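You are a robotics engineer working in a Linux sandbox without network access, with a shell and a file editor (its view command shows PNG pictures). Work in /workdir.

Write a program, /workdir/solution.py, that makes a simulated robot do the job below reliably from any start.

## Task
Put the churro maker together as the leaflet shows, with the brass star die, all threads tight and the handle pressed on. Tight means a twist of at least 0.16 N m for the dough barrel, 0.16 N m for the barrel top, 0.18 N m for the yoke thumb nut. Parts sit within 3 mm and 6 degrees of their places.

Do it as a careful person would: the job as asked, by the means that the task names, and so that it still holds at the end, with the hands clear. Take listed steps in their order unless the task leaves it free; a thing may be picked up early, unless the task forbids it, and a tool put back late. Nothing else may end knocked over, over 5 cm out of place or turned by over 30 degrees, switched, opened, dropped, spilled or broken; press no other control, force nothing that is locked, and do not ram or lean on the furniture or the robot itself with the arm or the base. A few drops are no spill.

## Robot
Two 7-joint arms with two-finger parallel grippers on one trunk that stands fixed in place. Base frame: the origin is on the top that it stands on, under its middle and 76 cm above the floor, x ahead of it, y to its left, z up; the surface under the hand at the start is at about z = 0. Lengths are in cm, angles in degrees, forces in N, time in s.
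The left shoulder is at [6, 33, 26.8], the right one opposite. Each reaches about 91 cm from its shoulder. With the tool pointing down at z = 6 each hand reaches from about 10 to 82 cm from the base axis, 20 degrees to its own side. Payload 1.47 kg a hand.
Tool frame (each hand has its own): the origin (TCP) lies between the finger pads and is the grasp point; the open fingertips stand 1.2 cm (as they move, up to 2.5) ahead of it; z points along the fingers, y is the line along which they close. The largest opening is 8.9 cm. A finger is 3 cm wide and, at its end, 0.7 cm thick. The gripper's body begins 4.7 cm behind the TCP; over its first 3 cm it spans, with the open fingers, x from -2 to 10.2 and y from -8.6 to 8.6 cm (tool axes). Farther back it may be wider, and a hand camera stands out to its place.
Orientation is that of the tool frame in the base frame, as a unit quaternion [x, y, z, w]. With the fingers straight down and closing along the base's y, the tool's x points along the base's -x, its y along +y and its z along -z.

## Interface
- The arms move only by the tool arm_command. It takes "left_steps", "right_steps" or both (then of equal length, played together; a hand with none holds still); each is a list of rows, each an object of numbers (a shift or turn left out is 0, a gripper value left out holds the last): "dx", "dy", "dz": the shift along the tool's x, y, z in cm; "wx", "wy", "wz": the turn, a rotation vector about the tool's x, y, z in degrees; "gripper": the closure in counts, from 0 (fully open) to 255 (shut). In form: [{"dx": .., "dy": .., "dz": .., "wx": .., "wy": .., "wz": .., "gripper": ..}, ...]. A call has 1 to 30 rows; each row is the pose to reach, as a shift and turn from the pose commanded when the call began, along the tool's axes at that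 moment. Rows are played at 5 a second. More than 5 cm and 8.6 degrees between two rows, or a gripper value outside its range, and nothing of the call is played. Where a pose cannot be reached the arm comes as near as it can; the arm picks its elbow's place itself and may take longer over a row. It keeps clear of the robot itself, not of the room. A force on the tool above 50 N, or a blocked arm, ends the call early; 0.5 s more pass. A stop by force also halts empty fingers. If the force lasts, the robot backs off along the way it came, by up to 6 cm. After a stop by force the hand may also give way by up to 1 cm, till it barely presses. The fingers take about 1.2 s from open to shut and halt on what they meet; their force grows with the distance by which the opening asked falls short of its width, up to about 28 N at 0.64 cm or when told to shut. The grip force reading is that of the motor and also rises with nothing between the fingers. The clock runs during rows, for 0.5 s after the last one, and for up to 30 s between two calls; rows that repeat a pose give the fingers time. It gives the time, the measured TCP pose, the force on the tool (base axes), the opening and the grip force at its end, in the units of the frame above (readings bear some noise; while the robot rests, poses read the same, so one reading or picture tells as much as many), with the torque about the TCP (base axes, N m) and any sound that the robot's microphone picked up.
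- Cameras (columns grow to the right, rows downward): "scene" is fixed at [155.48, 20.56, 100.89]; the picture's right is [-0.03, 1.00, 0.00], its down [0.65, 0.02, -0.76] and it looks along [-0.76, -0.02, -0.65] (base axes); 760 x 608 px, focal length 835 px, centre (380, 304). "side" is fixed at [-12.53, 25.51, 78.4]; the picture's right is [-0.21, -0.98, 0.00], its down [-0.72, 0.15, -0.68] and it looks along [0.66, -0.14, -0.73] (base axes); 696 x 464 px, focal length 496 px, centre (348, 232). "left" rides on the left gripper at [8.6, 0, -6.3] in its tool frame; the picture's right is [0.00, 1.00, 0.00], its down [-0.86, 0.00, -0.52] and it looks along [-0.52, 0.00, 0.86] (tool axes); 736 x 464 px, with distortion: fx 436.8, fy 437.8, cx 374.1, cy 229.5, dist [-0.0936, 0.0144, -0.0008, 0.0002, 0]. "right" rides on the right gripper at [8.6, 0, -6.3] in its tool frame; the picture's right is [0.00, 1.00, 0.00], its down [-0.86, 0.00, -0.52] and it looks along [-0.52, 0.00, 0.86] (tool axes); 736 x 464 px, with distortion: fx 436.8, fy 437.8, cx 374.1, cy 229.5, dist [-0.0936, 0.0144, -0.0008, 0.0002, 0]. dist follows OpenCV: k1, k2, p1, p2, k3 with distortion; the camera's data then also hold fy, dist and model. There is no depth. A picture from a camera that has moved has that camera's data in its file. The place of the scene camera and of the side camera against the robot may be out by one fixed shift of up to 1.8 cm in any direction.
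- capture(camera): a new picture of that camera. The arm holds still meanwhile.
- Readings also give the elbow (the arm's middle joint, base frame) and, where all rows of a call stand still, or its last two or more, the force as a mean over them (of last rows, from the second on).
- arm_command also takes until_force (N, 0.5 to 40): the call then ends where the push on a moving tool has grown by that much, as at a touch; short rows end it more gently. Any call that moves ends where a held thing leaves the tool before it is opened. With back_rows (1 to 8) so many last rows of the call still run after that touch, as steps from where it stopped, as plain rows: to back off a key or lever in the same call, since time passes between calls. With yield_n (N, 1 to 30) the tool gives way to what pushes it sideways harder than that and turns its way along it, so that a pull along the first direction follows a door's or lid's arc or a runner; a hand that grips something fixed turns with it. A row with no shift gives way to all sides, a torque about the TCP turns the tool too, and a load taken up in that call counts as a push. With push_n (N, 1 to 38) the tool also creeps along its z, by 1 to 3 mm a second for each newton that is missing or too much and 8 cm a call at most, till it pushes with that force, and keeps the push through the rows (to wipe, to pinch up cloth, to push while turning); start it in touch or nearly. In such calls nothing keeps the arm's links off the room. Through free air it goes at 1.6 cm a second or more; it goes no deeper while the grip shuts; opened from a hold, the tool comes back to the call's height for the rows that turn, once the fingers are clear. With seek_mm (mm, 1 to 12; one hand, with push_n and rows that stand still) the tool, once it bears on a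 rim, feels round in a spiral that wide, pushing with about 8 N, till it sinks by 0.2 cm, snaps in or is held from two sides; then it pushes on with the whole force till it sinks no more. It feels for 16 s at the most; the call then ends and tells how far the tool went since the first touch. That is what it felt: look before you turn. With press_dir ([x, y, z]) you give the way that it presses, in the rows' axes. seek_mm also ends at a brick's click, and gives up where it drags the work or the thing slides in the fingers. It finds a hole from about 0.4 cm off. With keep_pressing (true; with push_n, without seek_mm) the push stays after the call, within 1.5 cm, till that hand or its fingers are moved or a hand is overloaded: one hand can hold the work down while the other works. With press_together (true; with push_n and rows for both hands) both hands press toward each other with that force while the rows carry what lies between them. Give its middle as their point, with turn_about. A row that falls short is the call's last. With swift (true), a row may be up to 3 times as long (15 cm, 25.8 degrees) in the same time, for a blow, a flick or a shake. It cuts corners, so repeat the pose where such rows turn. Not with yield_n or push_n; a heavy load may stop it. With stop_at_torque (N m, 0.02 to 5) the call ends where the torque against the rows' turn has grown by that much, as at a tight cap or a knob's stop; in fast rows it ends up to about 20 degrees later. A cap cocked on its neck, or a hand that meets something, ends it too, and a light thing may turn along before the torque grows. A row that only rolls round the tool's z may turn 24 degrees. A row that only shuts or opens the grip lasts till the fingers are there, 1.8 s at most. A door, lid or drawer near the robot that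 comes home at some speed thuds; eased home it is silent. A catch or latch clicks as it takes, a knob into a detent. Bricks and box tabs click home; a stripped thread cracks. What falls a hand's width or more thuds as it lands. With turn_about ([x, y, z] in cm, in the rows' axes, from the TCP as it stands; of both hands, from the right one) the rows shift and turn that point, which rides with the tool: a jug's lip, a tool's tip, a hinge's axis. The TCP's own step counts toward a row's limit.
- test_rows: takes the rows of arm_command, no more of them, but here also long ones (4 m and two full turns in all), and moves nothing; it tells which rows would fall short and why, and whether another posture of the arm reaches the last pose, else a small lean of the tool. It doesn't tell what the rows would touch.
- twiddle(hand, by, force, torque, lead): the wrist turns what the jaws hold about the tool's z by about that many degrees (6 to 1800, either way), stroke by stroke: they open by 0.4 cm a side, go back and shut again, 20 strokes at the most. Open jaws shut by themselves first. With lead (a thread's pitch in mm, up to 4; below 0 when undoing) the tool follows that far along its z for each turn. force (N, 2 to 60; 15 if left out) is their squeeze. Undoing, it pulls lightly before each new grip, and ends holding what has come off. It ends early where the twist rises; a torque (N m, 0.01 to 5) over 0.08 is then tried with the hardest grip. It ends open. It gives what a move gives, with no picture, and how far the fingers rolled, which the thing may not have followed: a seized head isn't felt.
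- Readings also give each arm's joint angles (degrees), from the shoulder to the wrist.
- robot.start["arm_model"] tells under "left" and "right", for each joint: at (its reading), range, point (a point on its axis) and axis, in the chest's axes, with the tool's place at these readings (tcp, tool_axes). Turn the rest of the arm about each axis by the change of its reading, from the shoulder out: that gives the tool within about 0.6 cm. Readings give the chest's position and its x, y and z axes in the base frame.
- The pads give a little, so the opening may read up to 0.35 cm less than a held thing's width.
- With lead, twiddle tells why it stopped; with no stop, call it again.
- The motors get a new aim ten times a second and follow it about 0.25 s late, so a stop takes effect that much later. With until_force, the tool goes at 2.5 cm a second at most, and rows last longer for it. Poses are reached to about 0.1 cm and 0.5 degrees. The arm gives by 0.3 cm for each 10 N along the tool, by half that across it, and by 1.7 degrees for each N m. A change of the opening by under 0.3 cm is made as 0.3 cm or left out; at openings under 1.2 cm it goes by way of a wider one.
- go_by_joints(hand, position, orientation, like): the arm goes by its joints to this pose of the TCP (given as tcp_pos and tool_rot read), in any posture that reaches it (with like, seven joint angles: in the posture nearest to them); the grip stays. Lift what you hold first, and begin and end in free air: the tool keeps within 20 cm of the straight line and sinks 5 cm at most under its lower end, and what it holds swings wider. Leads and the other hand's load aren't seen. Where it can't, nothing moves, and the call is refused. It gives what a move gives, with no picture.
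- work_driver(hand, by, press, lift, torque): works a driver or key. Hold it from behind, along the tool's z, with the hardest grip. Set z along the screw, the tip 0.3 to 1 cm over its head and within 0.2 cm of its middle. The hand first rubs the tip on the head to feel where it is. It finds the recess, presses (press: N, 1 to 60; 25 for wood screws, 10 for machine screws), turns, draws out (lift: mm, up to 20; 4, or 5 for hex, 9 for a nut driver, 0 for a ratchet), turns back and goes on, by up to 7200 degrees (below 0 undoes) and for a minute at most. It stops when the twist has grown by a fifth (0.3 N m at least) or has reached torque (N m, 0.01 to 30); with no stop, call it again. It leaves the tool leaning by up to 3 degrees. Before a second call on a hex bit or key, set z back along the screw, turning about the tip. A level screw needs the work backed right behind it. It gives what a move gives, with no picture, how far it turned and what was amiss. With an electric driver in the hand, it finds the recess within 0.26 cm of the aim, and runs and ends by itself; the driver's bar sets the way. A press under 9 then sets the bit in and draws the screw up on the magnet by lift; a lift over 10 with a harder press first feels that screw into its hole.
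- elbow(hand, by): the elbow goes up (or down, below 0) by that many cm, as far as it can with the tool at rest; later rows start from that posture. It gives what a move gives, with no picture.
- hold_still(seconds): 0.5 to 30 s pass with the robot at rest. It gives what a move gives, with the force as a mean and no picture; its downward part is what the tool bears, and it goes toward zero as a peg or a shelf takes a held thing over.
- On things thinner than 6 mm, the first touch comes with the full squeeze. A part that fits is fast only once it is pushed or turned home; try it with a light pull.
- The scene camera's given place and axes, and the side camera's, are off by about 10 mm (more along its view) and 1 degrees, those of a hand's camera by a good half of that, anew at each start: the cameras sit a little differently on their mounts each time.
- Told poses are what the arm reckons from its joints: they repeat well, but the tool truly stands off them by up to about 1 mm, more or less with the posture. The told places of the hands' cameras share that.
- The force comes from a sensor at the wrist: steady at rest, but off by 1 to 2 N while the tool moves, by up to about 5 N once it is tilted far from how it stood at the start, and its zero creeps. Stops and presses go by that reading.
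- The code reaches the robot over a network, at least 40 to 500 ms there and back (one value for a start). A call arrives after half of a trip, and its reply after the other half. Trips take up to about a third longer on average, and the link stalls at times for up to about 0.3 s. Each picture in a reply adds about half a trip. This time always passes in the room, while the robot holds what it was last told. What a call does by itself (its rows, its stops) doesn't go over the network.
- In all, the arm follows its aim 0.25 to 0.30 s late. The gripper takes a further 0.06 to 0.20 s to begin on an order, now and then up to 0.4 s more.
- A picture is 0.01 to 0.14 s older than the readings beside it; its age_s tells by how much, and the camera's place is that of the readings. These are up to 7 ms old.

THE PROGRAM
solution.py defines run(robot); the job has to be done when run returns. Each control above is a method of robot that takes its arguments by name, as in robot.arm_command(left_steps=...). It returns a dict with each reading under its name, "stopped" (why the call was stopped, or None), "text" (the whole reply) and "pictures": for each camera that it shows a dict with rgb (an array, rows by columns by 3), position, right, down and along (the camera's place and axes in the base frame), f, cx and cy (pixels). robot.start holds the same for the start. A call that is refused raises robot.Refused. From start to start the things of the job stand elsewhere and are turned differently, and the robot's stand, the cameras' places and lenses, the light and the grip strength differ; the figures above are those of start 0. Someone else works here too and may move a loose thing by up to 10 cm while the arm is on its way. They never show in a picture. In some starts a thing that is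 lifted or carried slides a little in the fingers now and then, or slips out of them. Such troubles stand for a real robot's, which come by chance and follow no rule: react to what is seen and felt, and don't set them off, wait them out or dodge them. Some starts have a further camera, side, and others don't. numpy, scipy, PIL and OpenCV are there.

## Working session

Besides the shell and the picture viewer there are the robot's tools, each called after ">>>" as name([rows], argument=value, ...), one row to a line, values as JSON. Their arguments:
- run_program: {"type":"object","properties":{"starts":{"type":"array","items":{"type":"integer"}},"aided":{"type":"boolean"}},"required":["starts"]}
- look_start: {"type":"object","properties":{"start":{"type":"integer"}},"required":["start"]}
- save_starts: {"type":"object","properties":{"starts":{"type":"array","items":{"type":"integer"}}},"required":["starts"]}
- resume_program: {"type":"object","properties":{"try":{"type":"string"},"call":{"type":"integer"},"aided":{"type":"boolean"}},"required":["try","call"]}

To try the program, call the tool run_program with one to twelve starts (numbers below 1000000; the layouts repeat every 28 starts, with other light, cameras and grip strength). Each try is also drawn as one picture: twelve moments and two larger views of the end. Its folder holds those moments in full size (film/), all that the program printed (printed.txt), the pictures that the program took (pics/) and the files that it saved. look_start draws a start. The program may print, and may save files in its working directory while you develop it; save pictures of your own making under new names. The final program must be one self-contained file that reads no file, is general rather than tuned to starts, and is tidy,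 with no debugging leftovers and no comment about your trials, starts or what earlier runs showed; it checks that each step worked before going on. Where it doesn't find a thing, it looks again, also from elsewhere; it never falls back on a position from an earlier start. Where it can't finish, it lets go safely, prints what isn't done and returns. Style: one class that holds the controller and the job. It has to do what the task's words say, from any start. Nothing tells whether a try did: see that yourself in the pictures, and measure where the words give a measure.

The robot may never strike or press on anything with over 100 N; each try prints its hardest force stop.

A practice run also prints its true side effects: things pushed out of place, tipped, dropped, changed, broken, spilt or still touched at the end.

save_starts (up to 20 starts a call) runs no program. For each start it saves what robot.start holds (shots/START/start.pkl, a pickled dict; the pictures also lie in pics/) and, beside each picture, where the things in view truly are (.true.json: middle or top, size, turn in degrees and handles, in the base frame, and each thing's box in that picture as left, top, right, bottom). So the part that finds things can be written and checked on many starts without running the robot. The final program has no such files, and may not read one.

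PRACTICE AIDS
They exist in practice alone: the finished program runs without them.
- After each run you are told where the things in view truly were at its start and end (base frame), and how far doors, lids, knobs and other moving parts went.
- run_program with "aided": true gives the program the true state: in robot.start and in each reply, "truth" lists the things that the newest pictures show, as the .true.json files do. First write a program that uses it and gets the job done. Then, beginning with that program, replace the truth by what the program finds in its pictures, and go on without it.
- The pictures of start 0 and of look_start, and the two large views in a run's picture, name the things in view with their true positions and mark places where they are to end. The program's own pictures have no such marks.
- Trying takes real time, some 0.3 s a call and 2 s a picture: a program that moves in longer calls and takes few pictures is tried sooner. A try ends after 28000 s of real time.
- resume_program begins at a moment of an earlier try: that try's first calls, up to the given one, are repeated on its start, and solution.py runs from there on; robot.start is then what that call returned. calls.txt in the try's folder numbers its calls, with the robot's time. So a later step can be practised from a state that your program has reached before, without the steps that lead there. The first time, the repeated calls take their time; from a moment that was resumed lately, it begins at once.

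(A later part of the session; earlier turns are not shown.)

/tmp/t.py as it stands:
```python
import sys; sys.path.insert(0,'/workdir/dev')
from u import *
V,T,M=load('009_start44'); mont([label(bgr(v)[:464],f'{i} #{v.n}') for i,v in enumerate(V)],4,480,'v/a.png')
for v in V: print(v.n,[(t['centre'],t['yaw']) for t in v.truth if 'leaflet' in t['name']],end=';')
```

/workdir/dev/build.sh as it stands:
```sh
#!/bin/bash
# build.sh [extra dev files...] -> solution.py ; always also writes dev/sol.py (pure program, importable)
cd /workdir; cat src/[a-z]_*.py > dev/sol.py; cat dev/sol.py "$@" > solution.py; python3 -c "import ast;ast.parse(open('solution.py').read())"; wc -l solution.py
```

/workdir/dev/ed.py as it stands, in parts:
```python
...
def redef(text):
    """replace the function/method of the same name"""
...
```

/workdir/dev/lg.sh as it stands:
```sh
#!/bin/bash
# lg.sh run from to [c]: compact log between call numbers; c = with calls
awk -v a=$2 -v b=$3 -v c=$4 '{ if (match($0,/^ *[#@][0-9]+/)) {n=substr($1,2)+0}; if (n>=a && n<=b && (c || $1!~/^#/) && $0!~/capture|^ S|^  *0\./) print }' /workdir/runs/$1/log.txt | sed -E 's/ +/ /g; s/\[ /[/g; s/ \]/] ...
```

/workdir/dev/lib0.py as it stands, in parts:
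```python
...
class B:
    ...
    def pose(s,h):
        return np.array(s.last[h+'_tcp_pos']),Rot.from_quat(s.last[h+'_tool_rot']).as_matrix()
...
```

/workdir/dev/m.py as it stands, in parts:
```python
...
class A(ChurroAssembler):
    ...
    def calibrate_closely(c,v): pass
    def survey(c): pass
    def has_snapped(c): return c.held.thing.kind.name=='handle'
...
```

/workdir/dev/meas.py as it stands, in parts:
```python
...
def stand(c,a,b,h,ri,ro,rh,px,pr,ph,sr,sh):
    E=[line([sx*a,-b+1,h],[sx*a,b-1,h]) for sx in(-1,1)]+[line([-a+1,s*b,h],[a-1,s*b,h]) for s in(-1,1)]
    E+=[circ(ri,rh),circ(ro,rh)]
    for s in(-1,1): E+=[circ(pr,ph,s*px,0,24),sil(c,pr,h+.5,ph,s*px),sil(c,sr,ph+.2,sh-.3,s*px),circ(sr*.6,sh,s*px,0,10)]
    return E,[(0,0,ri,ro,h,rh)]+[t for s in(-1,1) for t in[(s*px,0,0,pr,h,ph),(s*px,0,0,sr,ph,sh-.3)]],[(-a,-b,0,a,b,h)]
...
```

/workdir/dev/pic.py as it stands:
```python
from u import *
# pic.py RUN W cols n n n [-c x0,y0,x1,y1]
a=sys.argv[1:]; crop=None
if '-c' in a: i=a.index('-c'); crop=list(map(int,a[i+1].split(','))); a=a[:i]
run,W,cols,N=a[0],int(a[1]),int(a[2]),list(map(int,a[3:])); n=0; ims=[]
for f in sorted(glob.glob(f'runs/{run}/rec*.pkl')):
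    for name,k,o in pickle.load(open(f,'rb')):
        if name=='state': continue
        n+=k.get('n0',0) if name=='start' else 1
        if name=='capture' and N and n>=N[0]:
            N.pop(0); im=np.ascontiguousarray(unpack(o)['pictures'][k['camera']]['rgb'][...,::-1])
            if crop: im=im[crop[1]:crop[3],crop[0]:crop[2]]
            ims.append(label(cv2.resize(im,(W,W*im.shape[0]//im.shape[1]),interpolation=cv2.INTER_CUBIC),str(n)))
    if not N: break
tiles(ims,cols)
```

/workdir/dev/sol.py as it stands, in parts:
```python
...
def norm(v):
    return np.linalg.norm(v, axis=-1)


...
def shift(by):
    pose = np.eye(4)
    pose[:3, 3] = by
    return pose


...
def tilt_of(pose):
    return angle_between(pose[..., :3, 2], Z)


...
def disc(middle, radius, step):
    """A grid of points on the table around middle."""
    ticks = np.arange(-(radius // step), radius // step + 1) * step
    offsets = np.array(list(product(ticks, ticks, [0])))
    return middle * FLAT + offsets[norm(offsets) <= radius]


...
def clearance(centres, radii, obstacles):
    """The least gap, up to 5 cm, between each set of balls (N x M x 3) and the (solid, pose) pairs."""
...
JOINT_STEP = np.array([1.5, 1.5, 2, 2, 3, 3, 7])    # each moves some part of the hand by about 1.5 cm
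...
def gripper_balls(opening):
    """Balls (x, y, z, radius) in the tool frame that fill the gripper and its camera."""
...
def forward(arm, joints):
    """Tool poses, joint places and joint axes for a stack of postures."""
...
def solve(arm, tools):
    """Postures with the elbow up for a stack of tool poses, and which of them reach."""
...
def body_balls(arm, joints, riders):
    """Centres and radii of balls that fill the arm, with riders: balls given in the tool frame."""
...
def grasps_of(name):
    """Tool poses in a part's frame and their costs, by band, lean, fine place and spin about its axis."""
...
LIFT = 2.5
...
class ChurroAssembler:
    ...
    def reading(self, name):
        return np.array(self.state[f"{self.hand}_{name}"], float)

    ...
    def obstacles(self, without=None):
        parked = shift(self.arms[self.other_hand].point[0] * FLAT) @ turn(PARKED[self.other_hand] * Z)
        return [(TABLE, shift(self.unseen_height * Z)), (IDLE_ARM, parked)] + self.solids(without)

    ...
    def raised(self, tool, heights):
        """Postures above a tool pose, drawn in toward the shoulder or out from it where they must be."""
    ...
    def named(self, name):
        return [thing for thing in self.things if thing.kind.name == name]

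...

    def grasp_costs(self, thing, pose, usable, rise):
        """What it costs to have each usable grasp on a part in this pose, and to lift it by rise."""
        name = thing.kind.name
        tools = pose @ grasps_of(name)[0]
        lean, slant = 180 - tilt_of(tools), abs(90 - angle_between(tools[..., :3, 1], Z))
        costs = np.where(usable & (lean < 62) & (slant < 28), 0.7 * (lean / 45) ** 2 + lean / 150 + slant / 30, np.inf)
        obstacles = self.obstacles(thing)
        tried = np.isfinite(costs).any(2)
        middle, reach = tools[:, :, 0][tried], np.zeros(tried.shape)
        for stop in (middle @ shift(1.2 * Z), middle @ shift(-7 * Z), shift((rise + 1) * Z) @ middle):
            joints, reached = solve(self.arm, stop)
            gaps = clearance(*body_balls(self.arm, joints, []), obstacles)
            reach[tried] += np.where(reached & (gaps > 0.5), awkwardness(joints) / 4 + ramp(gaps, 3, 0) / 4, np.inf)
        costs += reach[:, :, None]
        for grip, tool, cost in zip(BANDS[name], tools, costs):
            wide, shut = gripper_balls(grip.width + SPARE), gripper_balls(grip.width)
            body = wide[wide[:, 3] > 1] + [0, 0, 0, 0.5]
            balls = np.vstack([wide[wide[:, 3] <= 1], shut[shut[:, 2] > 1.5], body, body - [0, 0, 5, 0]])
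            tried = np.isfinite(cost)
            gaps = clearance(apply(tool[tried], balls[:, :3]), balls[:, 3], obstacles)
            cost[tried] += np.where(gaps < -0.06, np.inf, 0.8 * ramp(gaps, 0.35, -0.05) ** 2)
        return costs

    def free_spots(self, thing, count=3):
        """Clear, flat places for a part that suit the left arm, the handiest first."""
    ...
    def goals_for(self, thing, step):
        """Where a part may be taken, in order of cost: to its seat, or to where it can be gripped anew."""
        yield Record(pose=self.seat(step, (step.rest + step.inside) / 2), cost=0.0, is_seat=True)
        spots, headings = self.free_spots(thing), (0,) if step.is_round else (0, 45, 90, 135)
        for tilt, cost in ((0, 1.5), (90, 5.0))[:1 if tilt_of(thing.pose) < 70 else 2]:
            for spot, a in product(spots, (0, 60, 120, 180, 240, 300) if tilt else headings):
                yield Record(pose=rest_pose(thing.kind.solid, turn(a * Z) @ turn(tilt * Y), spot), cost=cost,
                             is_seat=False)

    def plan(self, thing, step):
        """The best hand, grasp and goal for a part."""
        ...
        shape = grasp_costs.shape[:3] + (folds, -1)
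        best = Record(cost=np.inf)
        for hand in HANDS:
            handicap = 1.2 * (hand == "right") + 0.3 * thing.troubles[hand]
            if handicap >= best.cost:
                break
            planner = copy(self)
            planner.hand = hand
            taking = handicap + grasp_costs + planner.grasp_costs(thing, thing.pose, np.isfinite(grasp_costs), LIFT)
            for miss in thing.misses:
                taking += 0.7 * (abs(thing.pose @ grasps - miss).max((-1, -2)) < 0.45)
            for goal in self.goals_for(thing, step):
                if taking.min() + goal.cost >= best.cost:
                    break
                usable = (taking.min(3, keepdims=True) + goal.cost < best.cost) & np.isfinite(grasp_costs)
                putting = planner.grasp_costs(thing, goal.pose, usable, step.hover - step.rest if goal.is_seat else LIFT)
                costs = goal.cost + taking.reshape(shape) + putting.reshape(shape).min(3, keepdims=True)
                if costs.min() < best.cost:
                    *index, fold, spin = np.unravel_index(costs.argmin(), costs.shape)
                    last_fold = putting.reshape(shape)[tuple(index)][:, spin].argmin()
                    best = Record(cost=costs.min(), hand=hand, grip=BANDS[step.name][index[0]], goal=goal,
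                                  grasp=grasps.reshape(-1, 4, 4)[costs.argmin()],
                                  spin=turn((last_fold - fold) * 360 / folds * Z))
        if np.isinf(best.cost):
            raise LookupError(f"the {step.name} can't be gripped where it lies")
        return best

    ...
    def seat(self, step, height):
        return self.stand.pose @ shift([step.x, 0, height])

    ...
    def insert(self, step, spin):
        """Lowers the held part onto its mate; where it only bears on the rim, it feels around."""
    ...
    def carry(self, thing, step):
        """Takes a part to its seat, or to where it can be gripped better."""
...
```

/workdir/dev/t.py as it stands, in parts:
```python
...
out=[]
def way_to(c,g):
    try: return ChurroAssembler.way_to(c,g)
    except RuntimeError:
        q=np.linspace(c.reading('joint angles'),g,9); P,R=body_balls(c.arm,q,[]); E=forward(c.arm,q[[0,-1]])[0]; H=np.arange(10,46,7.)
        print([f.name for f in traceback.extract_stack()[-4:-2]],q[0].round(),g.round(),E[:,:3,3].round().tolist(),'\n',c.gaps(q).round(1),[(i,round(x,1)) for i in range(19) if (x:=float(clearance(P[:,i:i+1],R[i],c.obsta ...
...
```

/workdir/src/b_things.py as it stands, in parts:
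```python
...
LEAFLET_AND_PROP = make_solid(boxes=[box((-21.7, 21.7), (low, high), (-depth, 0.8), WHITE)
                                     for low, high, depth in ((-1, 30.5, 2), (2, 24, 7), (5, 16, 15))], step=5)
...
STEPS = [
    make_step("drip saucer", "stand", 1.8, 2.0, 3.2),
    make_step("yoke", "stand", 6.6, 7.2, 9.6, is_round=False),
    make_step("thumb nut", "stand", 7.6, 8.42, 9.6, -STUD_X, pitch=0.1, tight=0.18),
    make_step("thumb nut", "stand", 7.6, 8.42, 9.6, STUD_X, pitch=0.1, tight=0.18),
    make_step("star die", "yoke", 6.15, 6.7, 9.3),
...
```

```bash
cd /workdir && cat > /tmp/p.py <<'EOF'
import sys; sys.path.insert(0,'/workdir/dev'); from ed import *
redef('''
    def ways(self, ends):
        """Chains of postures between two tool poses: straight, ever higher, then turning somewhere aside."""
        yield []
        heights = np.arange(ends[:, 2, 3].min() + 3, 46, 3.5)
        ups, downs = (self.raised(end, heights) for end in ends)
        for up, down in zip(ups, downs):
            yield from ([up], [down], [up, down])
        middle = ends[:, :3, 3].mean(0)
        for hub in sorted(disc(middle, 24, 8), key=lambda point: norm(point - middle)):
            for z, up, down in list(zip(heights, ups, downs))[::2]:
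                turning, reached = solve(self.arm, np.array([shift(hub + z * Z - end[:3, 3]) @ end for end in ends]))
                if reached.all():
                    yield [up, *turning, down]

    def way_to(self, goal):
        """The first chain of postures to goal that keeps well clear of everything, or else the clearest."""
        start = self.reading("joint angles")
        ends = forward(self.arm, np.array([start, goal]))[0]
        end_gaps = self.gaps(np.array([start, goal]))
        best, most = None, 0.6
        for way in (via + [goal] for via in self.ways(ends) if all(posture is not None for posture in via)):
            if most > 1.7 or best and len(way) > 3 >= len(best):
                break
            joints = np.vstack([np.linspace(a, b, int((abs(b - a) / JOINT_STEP).max()) + 2)
                                for a, b in zip([start] + way, way)])
            places = forward(self.arm, joints)[0][:, None, :3, 3]
            gaps = self.gaps(joints)
            excused = (end_gaps - 0.15 + 0.1 * norm(places - ends[:, :3, 3])).min(1)    # the ends may be tight
            room = gaps[gaps < excused].min(initial=np.inf)
            if room > most:
                best, most = way, room
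        if best is None:
            raise RuntimeError("there is no clear way")
        return best
'''.replace("    def ways(","    def way_to_PLACE(").replace("def way_to_PLACE(","def way_to(",1).replace("def way_to(self, ends)","def way_to(self,ENDS)"))
rep("def way_to(self,ENDS)","def ways(self, ends)")
rep("for tilt, cost in ((0, 1.5), (90, 5.0))","for tilt, cost in ((0, 1.5), (90, 3.0))")
rep('''                usable = (taking.min(3, keepdims=True) + goal.cost < best.cost) & np.isfinite(grasp_costs)
                putting = planner.grasp_costs(thing, goal.pose, usable, step.hover - step.rest if goal.is_seat else LIFT)
                costs = goal.cost + taking.reshape(shape) + putting.reshape(shape).min(3, keepdims=True)
                if costs.min() < best.cost:
                    *index, fold, spin = np.unravel_index(costs.argmin(), costs.shape)
                    last_fold = putting.reshape(shape)[tuple(index)][:, spin].argmin()
''','''                putting = planner.grasp_costs(thing, goal.pose, step.hover - step.rest if goal.is_seat else LIFT)
                putting = putting.reshape(shape)
                if goal.is_seat:
                    seating = grasp_costs.reshape(shape) + putting.min(3, keepdims=True)
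                elif tilt_of(goal.pose) > 45:
                    goal.cost += min((putting + seating).min(), 7)
                costs = goal.cost + taking.reshape(shape) + putting.min(3, keepdims=True)
                if costs.min() < best.cost:
                    *index, fold, spin = np.unravel_index(costs.argmin(), costs.shape)
                    last_fold = putting[tuple(index)][:, spin].argmin()
''')
rep("planner.grasp_costs(thing, thing.pose, np.isfinite(grasp_costs), LIFT)","planner.grasp_costs(thing, thing.pose, LIFT)")
rep('''    def grasp_costs(self, thing, pose, usable, rise):
        """What it costs to have each usable grasp on''','''    def grasp_costs(self, thing, pose, rise):
        """What it costs to have each grasp on''')
rep('''        tools = pose @ grasps_of(name)[0]
''','''        tools, usable = pose @ grasps_of(name)[0], np.isfinite(grasps_of(name)[1])
''')
EOF
python3 /tmp/p.py; dev/build.sh >/dev/null; cp dev/t.py dev/dbg.py; sed -i 's/^c=mk(45).*/sys.exit()/; s/^        q=np.linspace/        if traceback.extract_stack()[-2].name=="travel_to_any": raise\n        q=np.linspace/' dev/dbg.py;  (python3 dev/dbg.py > /tmp/m1 2>&1 &  python3 dev/m.py 45 49 > /tmp/m2 2>&1; wait); cat /tmp/m1 /tmp/m2 | sed 's/ 0\/0//g' | cut -c1-320
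```

```text
['pick', 'reach_for'] [  73.   17.    0.  115.    0.   33. -115.] [ 75.  29.   0. 102.   0.  49.  31.] [[23.0, -22.0, 14.0], [21.0, -22.0, 8.0]] 
 [ 3.   0.2 -1.6 -1.9 -0.8  1.6  2.2  1.7  1.8] [] [[3.0, 3.0, 3.0, 1.5, 1.5, 1.5], [1.1, -0.3, -0.3, -0.3, 0.6, 1.2]]
   mock: rows out of reach [ 35.59 -31.71  15.42]
   mock: rows out of reach [ 35.59 -31.71  15.42]
45 sim249 cpu21 saucer:l0.2 | yoke:l0.7 | mb nut:l0.1 | mb nut:l7.0 105/16* | Giving up: the thumb nut can't be gripped where it lies. Not fitted: thumb nut, star die, 
49 sim249 cpu19 saucer:l0.2 | yoke:l0.8 | mb nut:l0.1 | mb nut:l6.4 105/16* | Giving up: the thumb nut can't be gripped where it lies. Not fitted: thumb nut, star die, 
```

```bash
cd /workdir && sed -n '1,/^out=/p' dev/dbg.py > dev/mk.py; cat > dev/t.py <<'EOF'
exec(open('dev/mk.py').read())
c=mk(45); t=max(c.named('thumb nut'),key=lambda t:tilt_of(t.pose)); G,C=grasps_of('thumb nut')
r=c.plan(t,STEPS[3]); print(r.cost,r.goal.cost,r.goal.pose[:3,2:].T); c.robot.width=2.55; c.carry(t,STEPS[3]); print(t.pose[:3,2:].T)
c=mk(44); t=c.named('yoke')[0]; print(t.pose[:3,[0,3]].T, c.stand.pose[:3,3]); r=c.plan(t,STEPS[1]); T=t.pose@r.grasp
for z in(0,6,12,18,26):
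    j,ok=solve(c.arm,(shift(z*Z)@T)[None]); P,R=body_balls(c.arm,j,[gripper_balls(8.9)]); print(ok,np.array([clearance(P,R,[o])[0] for o in c.obstacles()[:5]+[(LEAFLET_AND_PROP,c.named('leaflet')[0].pose)]]))
c.hand='right'; print('right',(C:=grasps_of('yoke')[1]).min(),(C+c.grasp_costs(t,t.pose,LIFT)).min(),(C+c.grasp_costs(t,c.seat(STEPS[1],7),3)).min(),c.free_spots(t))
EOF
python3 dev/t.py
```

```text
7.043710700680415 6.09919893898479 [[-0.5   0.87  0.  ]
 [59.47 39.56  2.17]]
[[-0.5   0.87 -0.  ]
 [59.47 39.56  0.97]]
[[ -0.72   0.69   0.  ]
 [ 24.19 -25.7   -0.  ]] [54.79  0.31 -0.  ]
[ True] [1.54 3.8  5.   5.   4.74 5.  ]
[ True] [5.   1.59 5.   5.   4.74 5.  ]
[ True] [ 5.   -0.26  5.    5.    5.    5.  ]
[ True] [ 5.   -0.26  5.    5.    5.    5.  ]
[ True] [ 5.   -0.26  5.    5.    5.    5.  ]
right 0.06363636363636364 2.1384708934790155 0.06412431207267244 [array([38.29,  7.81,  0.  ]), array([44.29, 15.31,  0.  ])]
```

```bash
cd /workdir && cat > /tmp/p.py <<'EOF'
import sys; sys.path.insert(0,'/workdir/dev'); from ed import *
rep('''        costs += reach[:, :, None]
''','''        joints, reached = solve(self.arm, shift(15 * Z) @ middle)
        reach[tried] += 2.5 * (reached & (self.gaps(joints) < 1))    # no room to come from above
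        costs += reach[:, :, None]
''')
EOF
python3 /tmp/p.py; dev/build.sh >/dev/null; sed -i "s/^    def survey(c): pass/    def survey(c): pass\n    def put_down(c,p): t=c.held.thing; super().put_down(p); t.pose=p/" dev/m.py;  (python3 dev/m.py 44 > /tmp/m1 2>&1 &  python3 dev/m.py 45 50 > /tmp/m2 2>&1; wait); cat /tmp/m1 /tmp/m2 | sed 's/ 0\/0//g' | cut -c1-320; df -h . | tail -1; du -sh runs; dev/build.sh dev/rec.py dev/trace.py
```

```text
44 sim778 cpu80 saucer:l0.2 | yoke:l1.0 | mb nut:l1.9 30/30 | mb nut:l0.1 | ar die:l0.8 | gasket:l1.5 15/15 | barrel:l2.9 60/33 | lunger:l7.8 120/23* | lunger:l2.8 45/45 | el top:l0.7 15/15 | handle:l0.1
45 sim793 cpu83 saucer:l0.2 | yoke:l0.7 | mb nut:l0.1 | mb nut:l7.0 105/16* | mb nut:l3.1 60/30 | ar die:l0.8 | gasket:l1.5 15/15 | barrel:l7.0 105/11* | barrel:l2.6 45/45 | lunger:l0.1 | el top:l1.1 15/15 | handle:l1.2 15/15
50 sim740 cpu58 saucer:l1.0 15/15 | yoke:l0.8 | mb nut:l0.1 | mb nut:l0.1 | ar die:l3.2 45/3* | ar die:l0.8 | gasket:l2.4 30/30 | barrel:l3.2 60/34 | lunger:l0.1 | el top:l0.5 15/1 | Giving up: the handle can't be gripped where it lies. Not fitted: handle.
/dev/vda        252G  3.1G   79G   4% /
1.4G	runs
1754 solution.py
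```

>>> run_program(starts=[56,57,59,60,63,65,68,72,73,80], aided=true)

```text
start 56: the program ran to its end; ended at 325 s after 197 calls; force stops 0; side effects: none; picture: runs/016_start56/film.png
truly, at the start (base frame, cm): churro maker stand middle [51.5, 8.3, 4.4], turned 35.0 degrees; drip saucer middle [31.7, 0.0, 1.7], turned 39.0 degrees; two-armed yoke middle [15.2, 5.6, 1.8], turned 51.0 degrees; star die middle [22.4, -13.8, 1.6], turned -142.0 degrees; die gasket middle [24.0, -6.3, 1.9], turned 39.0 degrees; dough plunger middle [66.7, 39.5, 8.2], turned 39.0 degrees; yoke thumb nut middle [73.2, 10.0, 2.0], turned 56.0 degrees; yoke thumb nut middle [81.7, 29.0, 2.0], turned -153.0 degrees; dough barrel middle [65.5, 28.2, 3.6], turned 91.0 degrees; barrel top middle [75.1, 46.6, 1.1], turned -29.0 degrees; cross handle middle [73.2, 33.1, 2.0], turned -42.0 degrees; plain die middle [38.1, -7.7, 2.6], turned 39.0 degrees; churro die board middle [27.2, -2.4, 1.2], turned 39.0 degrees; churro maker leaflet middle [35.4, 43.4, 13.3], turned 42.0 degrees
truly, at the end (base frame, cm): churro maker stand middle [51.4, 8.3, 4.4], turned 35.0 degrees; drip saucer middle [51.5, 8.3, 2.6], turned 149.0 degrees; two-armed yoke middle [51.4, 8.3, 7.5], turned 35.0 degrees; star die middle [22.4, -13.8, 1.6], turned -142.0 degrees; die gasket middle [24.0, -6.3, 1.9], turned 39.0 degrees; dough plunger middle [66.7, 39.5, 8.2], turned 39.0 degrees; yoke thumb nut middle [46.4, 4.8, 8.7], turned 21.0 degrees; yoke thumb nut middle [81.7, 29.0, 2.0], turned -153.0 degrees; dough barrel middle [63.1, 28.2, 3.6], turned 175.0 degrees; barrel top middle [75.1, 46.6, 1.1], turned -29.0 degrees; cross handle middle [73.2, 33.1, 2.0], turned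 -42.0 degrees; churro maker leaflet middle [35.4, 43.4, 13.3], turned 42.0 degrees
Giving up: the thumb nut can't be gripped where it lies. Not fitted: thumb nut, star die, gasket, barrel, plunger, barrel top, hanEND sim 325 real 442 cpu 32 calls 197

start 57: the program ran to its end; ended at 1032 s after 583 calls; force stops 0; side effects: none; picture: runs/016_start57/film.png
truly, at the start (base frame, cm): churro maker stand middle [53.3, 36.5, 4.4], turned 32.0 degrees; drip saucer middle [39.3, 23.2, 1.7], turned 55.0 degrees; two-armed yoke middle [22.3, 26.5, 1.8], turned 146.0 degrees; star die middle [46.4, 3.6, 1.6], turned 105.0 degrees; die gasket middle [33.6, 15.0, 1.9], turned 55.0 degrees; dough plunger middle [71.5, 56.5, 8.2], turned -165.0 degrees; yoke thumb nut middle [55.0, 72.7, 2.0], turned 12.0 degrees; yoke thumb nut middle [66.6, 73.6, 2.0], turned -140.0 degrees; dough barrel middle [54.7, 64.3, 6.4], turned 55.0 degrees; barrel top middle [79.9, 72.4, 1.1], turned -95.0 degrees; cross handle middle [64.9, 64.2, 2.0], turned -133.0 degrees; plain die middle [47.5, 17.5, 2.6], turned 55.0 degrees; churro maker leaflet middle [27.2, 68.5, 13.3], turned 45.0 degrees; churro die board middle [35.6, 19.7, 1.2], turned 55.0 degrees; churro barrel board middle [65.5, 62.3, 0.7], turned 55.0 degrees
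truly, at the end (base frame, cm): churro maker stand middle [53.3, 36.5, 4.4], turned 32.0 degrees; drip saucer middle [53.3, 36.5, 2.6], turned 12.0 degrees; two-armed yoke middle [53.3, 36.6, 7.5], turned -147.0 degrees; star die middle [53.2, 36.6, 7.7], turned 144.0 degrees; die gasket middle [53.2, 36.6, 9.2], turned 80.0 degrees; dough plunger middle [53.3, 36.6, 16.8], turned -176.0 degrees; yoke thumb nut middle [48.1, 33.2, 8.7], turned 1.0 degrees; yoke thumb nut middle [58.5, 39.9, 8.7], turned -176.0 degrees; dough barrel middle [53.3, 36.6, 13.2], turned 23.0 degrees; barrel top middle [53.3, 36.6, 18.8], turned -95.0 degrees; cross handle middle [53.3, 36.6, 24.0], turned -147.0 degrees; churro maker leaflet middle [27.2, 68.5, 13.3], turned 45.0 degrees
Trying again: the barrel top slipped out of the fingers.
END sim 1032 real 1384 cpu 81 calls 583

start 59: the program ran to its end; ended at 1290 s after 654 calls; force stops 0; side effects: none; picture: runs/016_start59/film.png
truly, at the start (base frame, cm): churro maker stand middle [51.5, 16.0, 4.4], turned 36.0 degrees; drip saucer middle [34.0, 1.1, 1.7], turned 36.0 degrees; two-armed yoke middle [16.0, 7.0, 1.8], turned -138.0 degrees; star die middle [22.2, -15.1, 1.6], turned 131.0 degrees; die gasket middle [25.9, -4.7, 1.9], turned 36.0 degrees; dough plunger middle [74.6, 45.7, 7.3], turned 44.0 degrees; yoke thumb nut middle [52.8, 37.5, 1.1], turned -143.0 degrees; yoke thumb nut middle [71.6, 22.7, 2.0], turned -49.0 degrees; dough barrel middle [62.1, 34.9, 6.4], turned 36.0 degrees; barrel top middle [79.3, 29.4, 2.0], turned 162.0 degrees; cross handle middle [86.4, 22.8, 2.0], turned 33.0 degrees; churro maker leaflet middle [37.4, 45.8, 13.3], turned 33.0 degrees; plain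 die middle [39.9, -7.0, 2.6], turned 36.0 degrees; churro die board middle [29.4, -1.0, 1.2], turned 36.0 degrees
truly, at the end (base frame, cm): churro maker stand middle [51.5, 16.0, 4.4], turned 36.0 degrees; drip saucer middle [51.4, 15.9, 2.6], turned -94.0 degrees; two-armed yoke middle [51.5, 16.1, 7.5], turned 36.0 degrees; star die middle [51.4, 16.0, 7.7], turned 81.0 degrees; die gasket middle [51.4, 16.0, 9.3], turned 16.0 degrees; dough plunger middle [51.4, 16.0, 16.8], turned 59.0 degrees; yoke thumb nut middle [46.5, 12.4, 8.7], turned 161.0 degrees; yoke thumb nut middle [56.5, 19.7, 8.7], turned -45.0 degrees; dough barrel middle [51.5, 16.1, 13.2], turned 45.0 degrees; barrel top middle [51.5, 16.1, 18.8], turned 152.0 degrees; cross handle middle [86.4, 22.8, 2.0], turned 33.0 degrees; churro maker leaflet middle [37.4, 45.8, 13.3], turned 33.0 degrees
Giving up: the handle can't be gripped where it lies. Not fitted: handle.
END sim 1290 real 1598 cpu 97 calls 654

start 60: the program ran to its end; ended at 1398 s after 893 calls; force stops 0; side effects: none; picture: runs/016_start60/film.png
truly, at the start (base frame, cm): churro maker stand middle [43.8, 30.7, 4.4], turned 41.0 degrees; drip saucer middle [32.6, 15.8, 1.7], turned 56.0 degrees; two-armed yoke middle [14.8, 19.2, 1.8], turned 173.0 degrees; star die middle [43.0, 0.0, 1.6], turned 84.0 degrees; die gasket middle [27.1, 7.5, 1.9], turned 56.0 degrees; dough plunger middle [55.7, 68.5, 8.2], turned 172.0 degrees; yoke thumb nut middle [62.4, 41.9, 2.0], turned 50.0 degrees; yoke thumb nut middle [55.5, 61.6, 2.0], turned -86.0 degrees; dough barrel middle [48.5, 55.8, 3.6], turned -44.0 degrees; barrel top middle [59.0, 51.0, 2.0], turned -10.0 degrees; cross handle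 middle [65.0, 64.0, 1.7], turned -43.0 degrees; plain die middle [41.0, 10.3, 2.6], turned 56.0 degrees; churro die board middle [29.0, 12.2, 1.2], turned 56.0 degrees; churro maker leaflet middle [20.9, 61.2, 13.3], turned 56.0 degrees; churro barrel board middle [57.9, 55.5, 0.7], turned 56.0 degrees
truly, at the end (base frame, cm): churro maker stand middle [43.8, 30.7, 4.4], turned 41.0 degrees; drip saucer middle [43.8, 30.7, 2.6], turned -68.0 degrees; two-armed yoke middle [43.8, 30.7, 7.5], turned 41.0 degrees; star die middle [43.8, 30.7, 7.7], turned 29.0 degrees; die gasket middle [44.0, 31.2, 9.5], turned 118.0 degrees; dough plunger middle [55.7, 68.5, 8.2], turned 172.0 degrees; yoke thumb nut middle [39.1, 26.7, 8.7], turned 8.0 degrees; yoke thumb nut middle [48.5, 34.8, 8.7], turned 172.0 degrees; dough barrel middle [43.3, 31.8, 13.5], turned -154.0 degrees; barrel top middle [59.0, 51.0, 2.0], turned -10.0 degrees; cross handle middle [65.0, 64.0, 1.7], turned -43.0 degrees; churro maker leaflet middle [20.9, 61.2, 13.3], turned 56.0 degrees
Giving up: the barrel didn't get into its place. Not fitted: barrel, plunger, barrel top, handle.
END sim 1397 real 1796 cpu 140 calls 893

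start 63: the program ran to its end; ended at 1475 s after 695 calls; force stops 0; side effects: none; picture: runs/016_start63/film.png
truly, at the start (base frame, cm): churro maker stand middle [47.0, 17.4, 4.4], turned 35.0 degrees; drip saucer middle [33.4, 4.3, 1.7], turned 42.0 degrees; two-armed yoke middle [15.4, 9.1, 1.8], turned -113.0 degrees; star die middle [20.4, -8.4, 1.6], turned -160.0 degrees; die gasket middle [25.9, -2.3, 1.9], turned 42.0 degrees; dough plunger middle [79.8, 48.4, 7.3], turned -81.0 degrees; yoke thumb nut middle [60.6, 30.9, 2.0], turned 5.0 degrees; yoke thumb nut middle [71.4, 28.6, 2.0], turned -127.0 degrees; dough barrel middle [58.5, 39.6, 3.6], turned -81.0 degrees; barrel top middle [86.6, 38.2, 1.1], turned 69.0 degrees; cross handle middle [74.6, 37.0, 2.0], turned 132.0 degrees; churro maker leaflet middle [32.9, 50.8, 13.3], turned 39.0 degrees; plain die middle [40.1, -3.1, 2.6], turned 42.0 degrees; churro die board middle [29.0, 1.8, 1.2], turned 42.0 degrees; churro barrel board middle [67.9, 36.3, 0.7], turned 42.0 degrees
truly, at the end (base frame, cm): churro maker stand middle [47.0, 17.4, 4.4], turned 35.0 degrees; drip saucer middle [46.9, 17.4, 2.6], turned 122.0 degrees; two-armed yoke middle [47.0, 17.5, 7.5], turned -146.0 degrees; star die middle [47.0, 17.4, 7.7], turned 67.0 degrees; die gasket middle [47.0, 17.4, 9.2], turned 72.0 degrees; dough plunger middle [46.9, 17.5, 16.8], turned -121.0 degrees; yoke thumb nut middle [41.9, 13.9, 8.7], turned -28.0 degrees; yoke thumb nut middle [52.1, 21.0, 8.7], turned -162.0 degrees; dough barrel middle [47.0, 17.5, 13.2], turned -101.0 degrees; barrel top middle [47.0, 17.5, 18.9], turned -62.0 degrees; cross handle middle [47.0, 17.5, 24.0], turned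 -145.0 degrees; churro maker leaflet middle [32.9, 50.8, 13.3], turned 39.0 degrees
Trying again: the star die slipped out of the fingers.
END sim 1475 real 1901 cpu 108 calls 695

start 65: the program ran to its end; ended at 1099 s after 612 calls; force stops 0; side effects: none; picture: runs/016_start65/film.png
truly, at the start (base frame, cm): churro maker stand middle [46.3, 24.4, 4.4], turned 46.0 degrees; drip saucer middle [22.0, 23.7, 1.7], turned 4.0 degrees; two-armed yoke middle [15.1, 8.0, 1.8], turned -162.0 degrees; star die middle [34.4, -7.9, 2.5], turned 93.0 degrees; die gasket middle [24.6, 2.2, 1.9], turned 46.0 degrees; dough plunger middle [73.0, 64.3, 0.9], turned -43.0 degrees; yoke thumb nut middle [66.6, 28.8, 2.0], turned -129.0 degrees; yoke thumb nut middle [78.7, 42.6, 2.0], turned 66.0 degrees; dough barrel middle [53.9, 50.6, 3.6], turned -92.0 degrees; barrel top middle [65.4, 48.2, 2.0], turned 20.0 degrees; cross handle middle [72.7, 35.4, 2.0], turned -42.0 degrees; churro maker leaflet middle [30.3, 53.9, 13.3], turned 46.0 degrees; plain die middle [38.8, 2.4, 2.6], turned 46.0 degrees; churro die board middle [27.4, 6.5, 1.2], turned 46.0 degrees; churro barrel board middle [63.7, 43.7, 0.7], turned 46.0 degrees
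truly, at the end (base frame, cm): churro maker stand middle [46.2, 24.4, 4.4], turned 46.0 degrees; drip saucer middle [46.2, 24.4, 2.6], turned 21.0 degrees; two-armed yoke middle [46.2, 24.5, 7.5], turned -134.0 degrees; star die middle [46.3, 24.4, 7.7], turned -135.0 degrees; die gasket middle [46.3, 24.4, 9.2], turned 86.0 degrees; dough plunger middle [46.2, 24.5, 16.8], turned 125.0 degrees; yoke thumb nut middle [41.9, 20.0, 8.7], turned -164.0 degrees; yoke thumb nut middle [50.5, 28.9, 8.7], turned 58.0 degrees; dough barrel middle [46.2, 24.5, 13.2], turned 31.0 degrees; barrel top middle [46.2, 24.5, 18.8], turned -78.0 degrees; cross handle middle [46.2, 24.5, 24.0], turned -134.0 degrees; churro maker leaflet middle [30.3, 53.9, 13.3], turned 46.0 degrees
Trying again: the barrel top slipped out of the fingers.
END sim 1099 real 1503 cpu 123 calls 612

start 68: the program ran to its end; ended at 759 s after 482 calls; force stops 0; side effects: none; picture: runs/016_start68/film.png
truly, at the start (base frame, cm): churro maker stand middle [46.1, -11.8, 4.4], turned 66.0 degrees; drip saucer middle [44.5, -30.8, 1.7], turned 77.0 degrees; two-armed yoke middle [35.1, -33.8, 1.8], turned 77.0 degrees; star die middle [37.1, -48.4, 1.6], turned -24.0 degrees; die gasket middle [42.3, -40.5, 1.9], turned 77.0 degrees; dough plunger middle [59.5, 27.8, 7.3], turned -128.0 degrees; yoke thumb nut middle [39.1, 20.5, 2.0], turned 129.0 degrees; yoke thumb nut middle [66.5, 9.9, 2.0], turned 162.0 degrees; dough barrel middle [43.2, 13.1, 6.4], turned 77.0 degrees; barrel top middle [57.2, 17.2, 2.0], turned 167.0 degrees; cross handle middle [51.1, 31.8, 1.6], turned -111.0 degrees; churro maker leaflet middle [20.1, 5.5, 13.3], turned 78.0 degrees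; plain die middle [54.3, -33.0, 2.6], turned 77.0 degrees; churro die board middle [42.5, -35.4, 1.2], turned 77.0 degrees; churro barrel board middle [54.0, 15.3, 0.7], turned 77.0 degrees
truly, at the end (base frame, cm): churro maker stand middle [46.1, -11.8, 4.4], turned 66.0 degrees; drip saucer middle [46.1, -11.9, 2.6], turned 83.0 degrees; two-armed yoke middle [46.1, -11.8, 7.5], turned 66.0 degrees; star die middle [37.1, -48.4, 1.6], turned -24.0 degrees; die gasket middle [42.3, -40.5, 1.9], turned 77.0 degrees; dough plunger middle [59.5, 27.8, 7.3], turned -128.0 degrees; yoke thumb nut middle [48.6, -6.2, 8.7], turned 23.0 degrees; yoke thumb nut middle [43.5, -17.5, 8.7], turned 66.0 degrees; dough barrel middle [43.2, 13.1, 6.4], turned 77.0 degrees; barrel top middle [57.2, 17.2, 2.0], turned 167.0 degrees; cross handle middle [51.1, 31.8, 1.6], turned -111.0 degrees; capper bell middle [4.4, -81.1, 26.5], slid to -0.0 (shut 0.0, open 2.0); crown capper middle [4.0, -82.6, 18.5], turned 167.0 degrees
truly, parts that move: capper bell slides from 0 (shut) to 20 (open) mm: -0 at the start, -0 to -0 on the way, -0 at the end
Giving up: the star die didn't get into its place. Not fitted: star die, gasket, barrel, plunger, barrel top, handle.
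END sim 759 real 1012 cpu 82 calls 482

start 72: the program ran to its end; ended at 1103 s after 538 calls; force stops 0; side effects: none; picture: runs/016_start72/film.png
truly, at the start (base frame, cm): churro maker stand middle [54.9, 0.3, 4.4], turned 58.0 degrees; drip saucer middle [36.9, -12.1, 1.7], turned 48.0 degrees; two-armed yoke middle [24.3, -25.7, 0.9], turned -43.0 degrees; star die middle [35.5, -23.5, 2.5], turned 38.0 degrees; die gasket middle [30.1, -19.5, 1.9], turned 48.0 degrees; dough plunger middle [86.5, 32.7, 1.1], turned -10.0 degrees; yoke thumb nut middle [81.6, 12.1, 1.1], turned -129.0 degrees; yoke thumb nut middle [71.4, 41.7, 1.1], turned -1.0 degrees; dough barrel middle [57.1, 28.9, 3.6], turned 31.0 degrees; barrel top middle [74.0, 12.6, 2.0], turned 40.0 degrees; cross handle middle [67.9, 18.6, 2.0], turned -109.0 degrees; churro maker leaflet middle [31.5, 33.4, 13.3], turned 45.0 degrees; plain die middle [44.3, -18.8, 2.6], turned 48.0 degrees; churro barrel board middle [67.8, 23.3, 0.7], turned 48.0 degrees; churro die board middle [32.8, -15.1, 1.2], turned 48.0 degrees
truly, at the end (base frame, cm): churro maker stand middle [54.9, 0.3, 4.4], turned 58.0 degrees; drip saucer middle [54.9, 0.3, 2.6], turned -75.0 degrees; two-armed yoke middle [54.9, 0.4, 7.5], turned 58.0 degrees; star die middle [54.9, 0.3, 7.7], turned 96.0 degrees; die gasket middle [54.9, 0.3, 9.3], turned 87.0 degrees; dough plunger middle [33.6, 0.5, 1.7], turned -87.0 degrees; yoke thumb nut middle [51.5, -4.9, 8.7], turned -77.0 degrees; yoke thumb nut middle [58.2, 5.6, 8.7], turned -84.0 degrees; dough barrel middle [54.9, 0.4, 13.2], turned 34.0 degrees; barrel top middle [75.0, 20.3, 2.0], turned 40.0 degrees; cross handle middle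 [68.8, 19.8, 2.0], turned -112.0 degrees; churro maker leaflet middle [32.8, 32.6, 13.3], turned 49.0 degrees
Giving up: the plunger can't be gripped where it lies. Not fitted: plunger, barrel top, handle.
END sim 1103 real 1419 cpu 129 calls 538

start 73: the program ran to its end; ended at 1255 s after 714 calls; force stops 0; side effects: none; picture: runs/016_start73/film.png
truly, at the start (base frame, cm): churro maker stand middle [51.4, 12.1, 4.4], turned 35.0 degrees; drip saucer middle [34.4, 3.5, 1.7], turned 39.0 degrees; two-armed yoke middle [20.4, 5.7, 1.8], turned -130.0 degrees; star die middle [33.8, -13.7, 2.5], turned -142.0 degrees; die gasket middle [26.6, -2.7, 1.9], turned 39.0 degrees; dough plunger middle [65.4, 32.6, 8.2], turned 133.0 degrees; yoke thumb nut middle [73.7, 19.6, 2.0], turned 107.0 degrees; yoke thumb nut middle [75.1, 48.4, 1.2], turned 126.0 degrees; dough barrel middle [79.1, 34.8, 3.5], turned 42.0 degrees; barrel top middle [82.8, 26.6, 2.0], turned 59.0 degrees; cross handle middle [76.1, 41.4, 2.0], turned -156.0 degrees; churro maker leaflet middle [35.5, 48.9, 13.3], turned 40.0 degrees; plain die middle [40.7, -4.3, 2.6], turned 39.0 degrees; churro die board middle [29.9, 1.2, 1.2], turned 39.0 degrees; churro barrel board middle [70.4, 33.8, 0.7], turned 39.0 degrees
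truly, at the end (base frame, cm): churro maker stand middle [51.3, 12.0, 4.4], turned 35.0 degrees; drip saucer middle [51.4, 12.0, 2.6], turned 74.0 degrees; two-armed yoke middle [51.4, 12.0, 7.5], turned 34.0 degrees; star die middle [51.3, 12.0, 7.7], turned -154.0 degrees; die gasket middle [51.4, 12.0, 9.2], turned 74.0 degrees; dough plunger middle [51.4, 12.0, 16.8], turned -147.0 degrees; yoke thumb nut middle [46.2, 8.4, 8.7], turned 83.0 degrees; yoke thumb nut middle [56.4, 15.5, 8.7], turned -176.0 degrees; dough barrel middle [51.4, 12.0, 13.2], turned -102.0 degrees; barrel top middle [51.4, 12.0, 18.8], turned 45.0 degrees; cross handle middle [51.4, 12.0, 24.0], turned 35.0 degrees; churro maker leaflet middle [35.5, 48.9, 13.3], turned 40.0 degrees
END sim 1255 real 1660 cpu 117 calls 714

start 80: the program ran to its end; ended at 1197 s after 662 calls; force stops 0; side effects: none; picture: runs/016_start80/film.png
truly, at the start (base frame, cm): churro maker stand middle [51.3, 31.1, 4.4], turned 64.0 degrees; drip saucer middle [35.5, 15.0, 1.7], turned 56.0 degrees; two-armed yoke middle [19.2, 8.3, 1.8], turned -153.0 degrees; star die middle [31.2, -2.7, 1.6], turned -153.0 degrees; die gasket middle [29.8, 6.8, 1.9], turned 56.0 degrees; dough plunger middle [64.4, 77.0, 1.0], turned -17.0 degrees; yoke thumb nut middle [59.9, 43.6, 2.0], turned -138.0 degrees; yoke thumb nut middle [70.0, 62.7, 1.1], turned -61.0 degrees; dough barrel middle [48.4, 58.4, 3.6], turned -98.0 degrees; barrel top middle [61.2, 52.9, 2.0], turned 128.0 degrees; cross handle middle [67.5, 56.7, 2.0], turned 146.0 degrees; churro maker leaflet middle [24.0, 58.5, 13.3], turned 50.0 degrees; plain die middle [43.7, 9.4, 2.6], turned 56.0 degrees; churro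 die board middle [31.8, 11.5, 1.2], turned 56.0 degrees; churro barrel board middle [61.1, 54.4, 0.7], turned 56.0 degrees
truly, at the end (base frame, cm): churro maker stand middle [51.3, 31.1, 4.4], turned 64.0 degrees; drip saucer middle [51.3, 31.1, 2.6], turned 45.0 degrees; two-armed yoke middle [51.3, 31.0, 7.5], turned 64.0 degrees; star die middle [51.3, 31.0, 7.7], turned -104.0 degrees; die gasket middle [51.3, 31.0, 9.2], turned 105.0 degrees; dough plunger middle [51.2, 31.1, 16.8], turned 144.0 degrees; yoke thumb nut middle [48.6, 25.5, 8.7], turned -171.0 degrees; yoke thumb nut middle [54.0, 36.6, 8.7], turned 5.0 degrees; dough barrel middle [51.3, 31.0, 13.2], turned 120.0 degrees; barrel top middle [51.3, 31.0, 18.9], turned -19.0 degrees; cross handle middle [51.3, 31.1, 24.0], turned -116.0 degrees; churro maker leaflet middle [24.0, 58.5, 13.3], turned 50.0 degrees
Trying again: the barrel slipped out of the fingers.
END sim 1197 real 1590 cpu 142 calls 662
```

```bash
cd /workdir
cat > dev/sum.sh <<'EOF'
#!/bin/bash
for d in /workdir/runs/$1*; do echo -n "${d##*start}: "; awk '{ if (match($0,/^ *[#@][0-9]+/)) n=substr($1,2)+0 } /^Trying|^Giving|^Traceback|REFUSED/{ s=$0; sub(/Trying again: (the )?/,"",s); sub(/ out of the fingers/,"",s); sub(/Not fitted.*/,"",s); if (s!=l) printf "%d %s ",n,substr(s,1,60); else printf "+ "; l=s } /heard/{ s=$0; sub(/.*heard: /,"",s); printf "(%d %s) ",n,substr(s,1,5) } /put_down:/{printf "%d down ",n} /LOST/&&!/^ S/{printf "%d LOST ",n} /insert: False/{printf "%d NOINS ",n} /screw: False/{printf "%d NOSCREW ",n} /press_on/{printf "%d press ",n}' $d/log.txt; echo; done
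EOF
chmod +x dev/sum.sh; dev/sum.sh 016
```

```text
56: 195 Giving up: the thumb nut can't be gripped where it lies.  
57: (468 thud) 468 barrel top slipped. (573 snap) 575 press 
59: 331 gasket has turned in the fingers. 338 down 354 gasket slipped. 367 fingers didn't get the gasket. (437 thud) 437 barrel slipped. (519 thud) 519 plunger slipped. 541 down 652 Giving up: the handle can't be gripped where it lies.  
60: 204 NOINS 204 yoke didn't go onto the stand. 211 down 255 fingers didn't get the thumb nut. 553 LOST 656   #656 REFUSED go_by_joints it found no way there; nothing m 679 LOST 686 LOST 703 LOST 747 stand isn't found. + + + + + + + + + + + 891 Giving up: the barrel didn't get into its place.  
63: 288 star die slipped. 310 down 330 down (685 snap) 
65: 446 down 507 barrel top slipped. (602 snap) 
68: 310 stand isn't found. + + + + + + + + + + + + + 480 Giving up: the star die didn't get into its place.  
72: 129 fingers met something on the way to the thumb nut. + 427   #427 REFUSED go_by_joints it found no way there; nothing m 501 down (528 thud) 528 plunger slipped. 536 Giving up: the plunger can't be gripped where it lies.  
73: 216 down 485 down 515   #515 REFUSED go_by_joints it found no way there; nothing m (704 snap) 706 press 
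80: 371 barrel slipped. 379 LOST 386 LOST 494 down 515 down (652 snap) 654 press 
```

```bash
cd /workdir && dev/lg.sh 016_start60 95 204 | head -9; echo ...; dev/lg.sh 016_start60 500 680 | cut -c1-125; echo; dev/lg.sh 016_start68 296 310 c | cut -c1-60 | head -9; python3 dev/pic.py 016_start68 330 3 299 301 303
```

```text
@148 held: [1.18 -.02 2.34] ax[-31.11 .] yoke tilt2.5 rel[.09 -.07 9.6] err[-.05 .08 .1] ttilt4 [.67]
@150 line_up: seat[43.82 30.82] off[. .] [.67 .67]
@152 held: [1.16 -.01 2.33] ax[-31.07 .13] yoke tilt.1 rel[. -.04 9.59] err[-.05 .09 .09] ttilt1 [.68]
@204 insert: False z9.58 [.66 .63 .66 .67 .67 .68]
Trying again: the yoke didn't go onto the stand.
...
@507 centre_on: [.53 .58]
@514 inspect: gasket rel[.02 -.05 9.17] err[-.04 .08 .07] ttilt1 [.79 .01 .69 .86 .86 .84]
@514 plan: left cost2.71 lean45/49 g[-1.06 -. 10.56] seat
@521 inspect: barrel tilt93.9 err[-.14 .01 .14] ttilt94 [.56 .73 .82 .72 .73]
@521 plan: left cost2.73 lean45/49 g[-1.06 -. 10.56] seat
@531 held: [6.64 .08 8.28] ax[-40.53 -.6] barrel tilt.7 rel[-.09 -.08 10.43] err[.11 .05 .03] ttilt1 [.65]
@539 inspect: stand rel[. -. .] err[-.08 .11 -.09] [.56 .05 .56 .56 .86]
@539 line_up: seat[43.7 30.76] off[-.03 -.05] [.65 . .56 .05 .56 .56 .86]
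@542 held: [6.67 .11 8.29] ax[-40.48 -.75] barrel tilt.2 rel[-.03 -.02 10.27] err[.02 .09 .03] [.64]
@544 insert: True z8.47 [.65 . .56 .05 .56 .56 .86 .64]
@553 inspect: barrel tilt.1 rel[-.01 -.02 8.51] err[-5.68 12.56 11.31] ttilt94 LOST [.76 .04 .15 .08 .15 .29 .32]
@560 seek: 16 barrel tilt93.6 rel[-5.8 -7.92 3.24] err[-.1 .14 .19] ttilt94 [.64]
@566 inspect: barrel tilt93.6 rel[-5.81 -7.93 3.12] err[-.11 .12 .07] ttilt94 [.5 .67 .85]
@566 plan: left cost2.98 lean60/34 g[-1.3 . 10.25] seat
@575 held: [-8.36 .07 6.17] ax[50.02 -.52] barrel tilt.3 rel[-.07 -.04 10.3] err[-.1 -.05 -.1] [.81]
@587 inspect: stand rel[-. -. .] err[-.09 .12 -.08] [.75 .23 .74 .74 .77 .02 .19 .01 .09 .12]
@587 line_up: seat[43.71 30.71] off[-. -.11] [.81 . .75 .23 .74 .74 .77 .02 .19 .01 .09 .12]
@591 held: [-8.44 .1 5.66] ax[51.45 -.82] barrel tilt3.1 rel[-.53 -.31 10.5] err[.35 .51 -.04] ttilt14 [.45]
@645 held: [-9.03 .05 4.09] ax[55.05 -.56] barrel tilt10.0 rel[-1.61 -.34 10.45] err[-.12 -.02 .03] ttilt11 [.63]
@655 inspect: stand rel[. . .] err[-.07 .1 -.04] [.76 -1. .77 .76 .77 .02 .07 .03 .05 .17]
@655 line_up: seat[43.73 30.76] off[. -.04] [.63 . .76 -1. .77 .76 .77 .02 .07 .03 .05 .17]
@660 held: [-9.04 .02 4.07] ax[55.12 -.31] barrel tilt.4 rel[-.05 .01 10.27] err[-.08 -.03 -.03] ttilt1 [.58]
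@669 insert: True z8.50 [.81 . .75 .23 .74 .74 .77 .02 .19 .01 .09 .12]
@679 inspect: barrel tilt.3 rel[.01 -.07 8.49] err[.45 -1.03 .49] ttilt11 LOST [.73 -1. .23 -1. .22 .32 .31]

 #296 go_ l p[48.6,-6.21,19.38] F[.1,.3,-.2] Tz-.01 w8.87/.0
@297 inspect: thumb nut rel[6.21 . 7.61] err[-. . .01] [.77 
@297 plan: right cost2.03 lean0/1 g[. . 4.52] seat
 #298 go_ l p[30.53,50.25,40.02] F[.0,.3,-.3] Tz-.01 w8.87/.
 #299 go_ r p[46.08,-11.9,30.0] F[.5,.2,.5] Tz.01 w8.87/.0 
 #301 go_ r p[46.06,-11.88,30.02] F[.7,.8,.5] Tz.02 w8.87/.2
 #303 go_ r p[46.08,-11.91,30.0] F[.4,.2,.7] Tz.02 w8.87/.1 
 #305 go_ r p[46.07,-11.89,36.07] F[.5,.2,.4] Tz.01 w8.87/.0
 #307 go_ r p[46.08,-11.88,36.0] F[.6,.5,.4] Tz.02 w8.87/.0 
```

View /workdir/v/a.png

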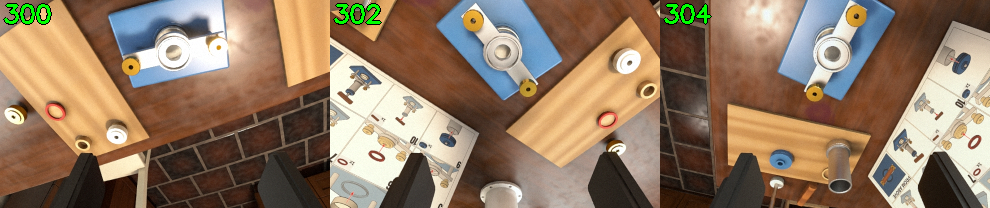

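```bash
cd /workdir && dev/lg.sh 016_start60 153 163 c | cut -c1-62 | grep -v "F\[[^]]*,-[.0-9]*\]" ; grep -E "^ *#(54[3-9]|55[0-3]) [ag]" runs/016_start60/log.txt | cut -c1-125; dev/lg.sh 016_start60 588 590 c | cut -c1-70;  python3 dev/pic.py 016_start60 400 3 542 548 550
```

```text
 #160 arm l p[44.17,30.76,11.22] F[-.5,-.1,.3] Tz.02 w5.65/23.
  #543 arm l t865 p[44.81,30.54,20.68] q[4,24,0,92,0,109,1] F[0.1,0.4,-1.9] Tz0.03 w4.68/25.5 
  #544 arm l t868 p[44.84,30.68,19.05] q[3,25,0,93,0,107,1] F[-0.2,0.2,0.1] Tz0.05 w4.64/25.6 stopped in row 14 (left hand): 
  #545 arm l t870 p[44.84,30.68,19.04] q[3,25,0,93,0,107,1] F[0.2,0.4,-0.4] Tz0.02 w5.9/0.0 
  #546 arm l t871 p[48.82,30.36,23.06] q[4,32,0,76,0,117,1] F[0.2,0.4,-0.6] Tz0.02 w5.9/0.2 
  #547 arm l t873 p[48.81,30.36,23.04] q[4,32,0,76,0,117,1] F[0.2,0.4,-0.3] Tz0.01 w8.89/0.0 
  #548 go_ l t876 p[43.71,30.81,30.43] q[2,-20,1,124,1,76,114] F[-0.1,0.1,-0.1] Tz0.0 w8.89/0.0 
  #550 go_ l t879 p[43.71,30.73,30.44] q[6,-20,-2,124,-1,76,1] F[-0.1,0.2,-0.1] Tz0.0 w8.89/0.1 
  #552 go_ l t882 p[43.73,30.72,30.48] q[3,-20,0,124,0,76,-115] F[0.0,0.2,-0.1] Tz0.01 w8.89/0.0 
 #588 go_ l p[43.73,30.73,22.64] F[.3,-.3,-1.4] Tz.0 w4.61/24.4 
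 #589 go_ l p[43.01,29.59,22.61] F[.4,-1.5,-1.8] Tz.15 w4.61/24.2 
 #590 go_ l p[43.03,29.58,20.6] F[.6,-1.6,-1.6] Tz.17 w4.61/24.5 
```

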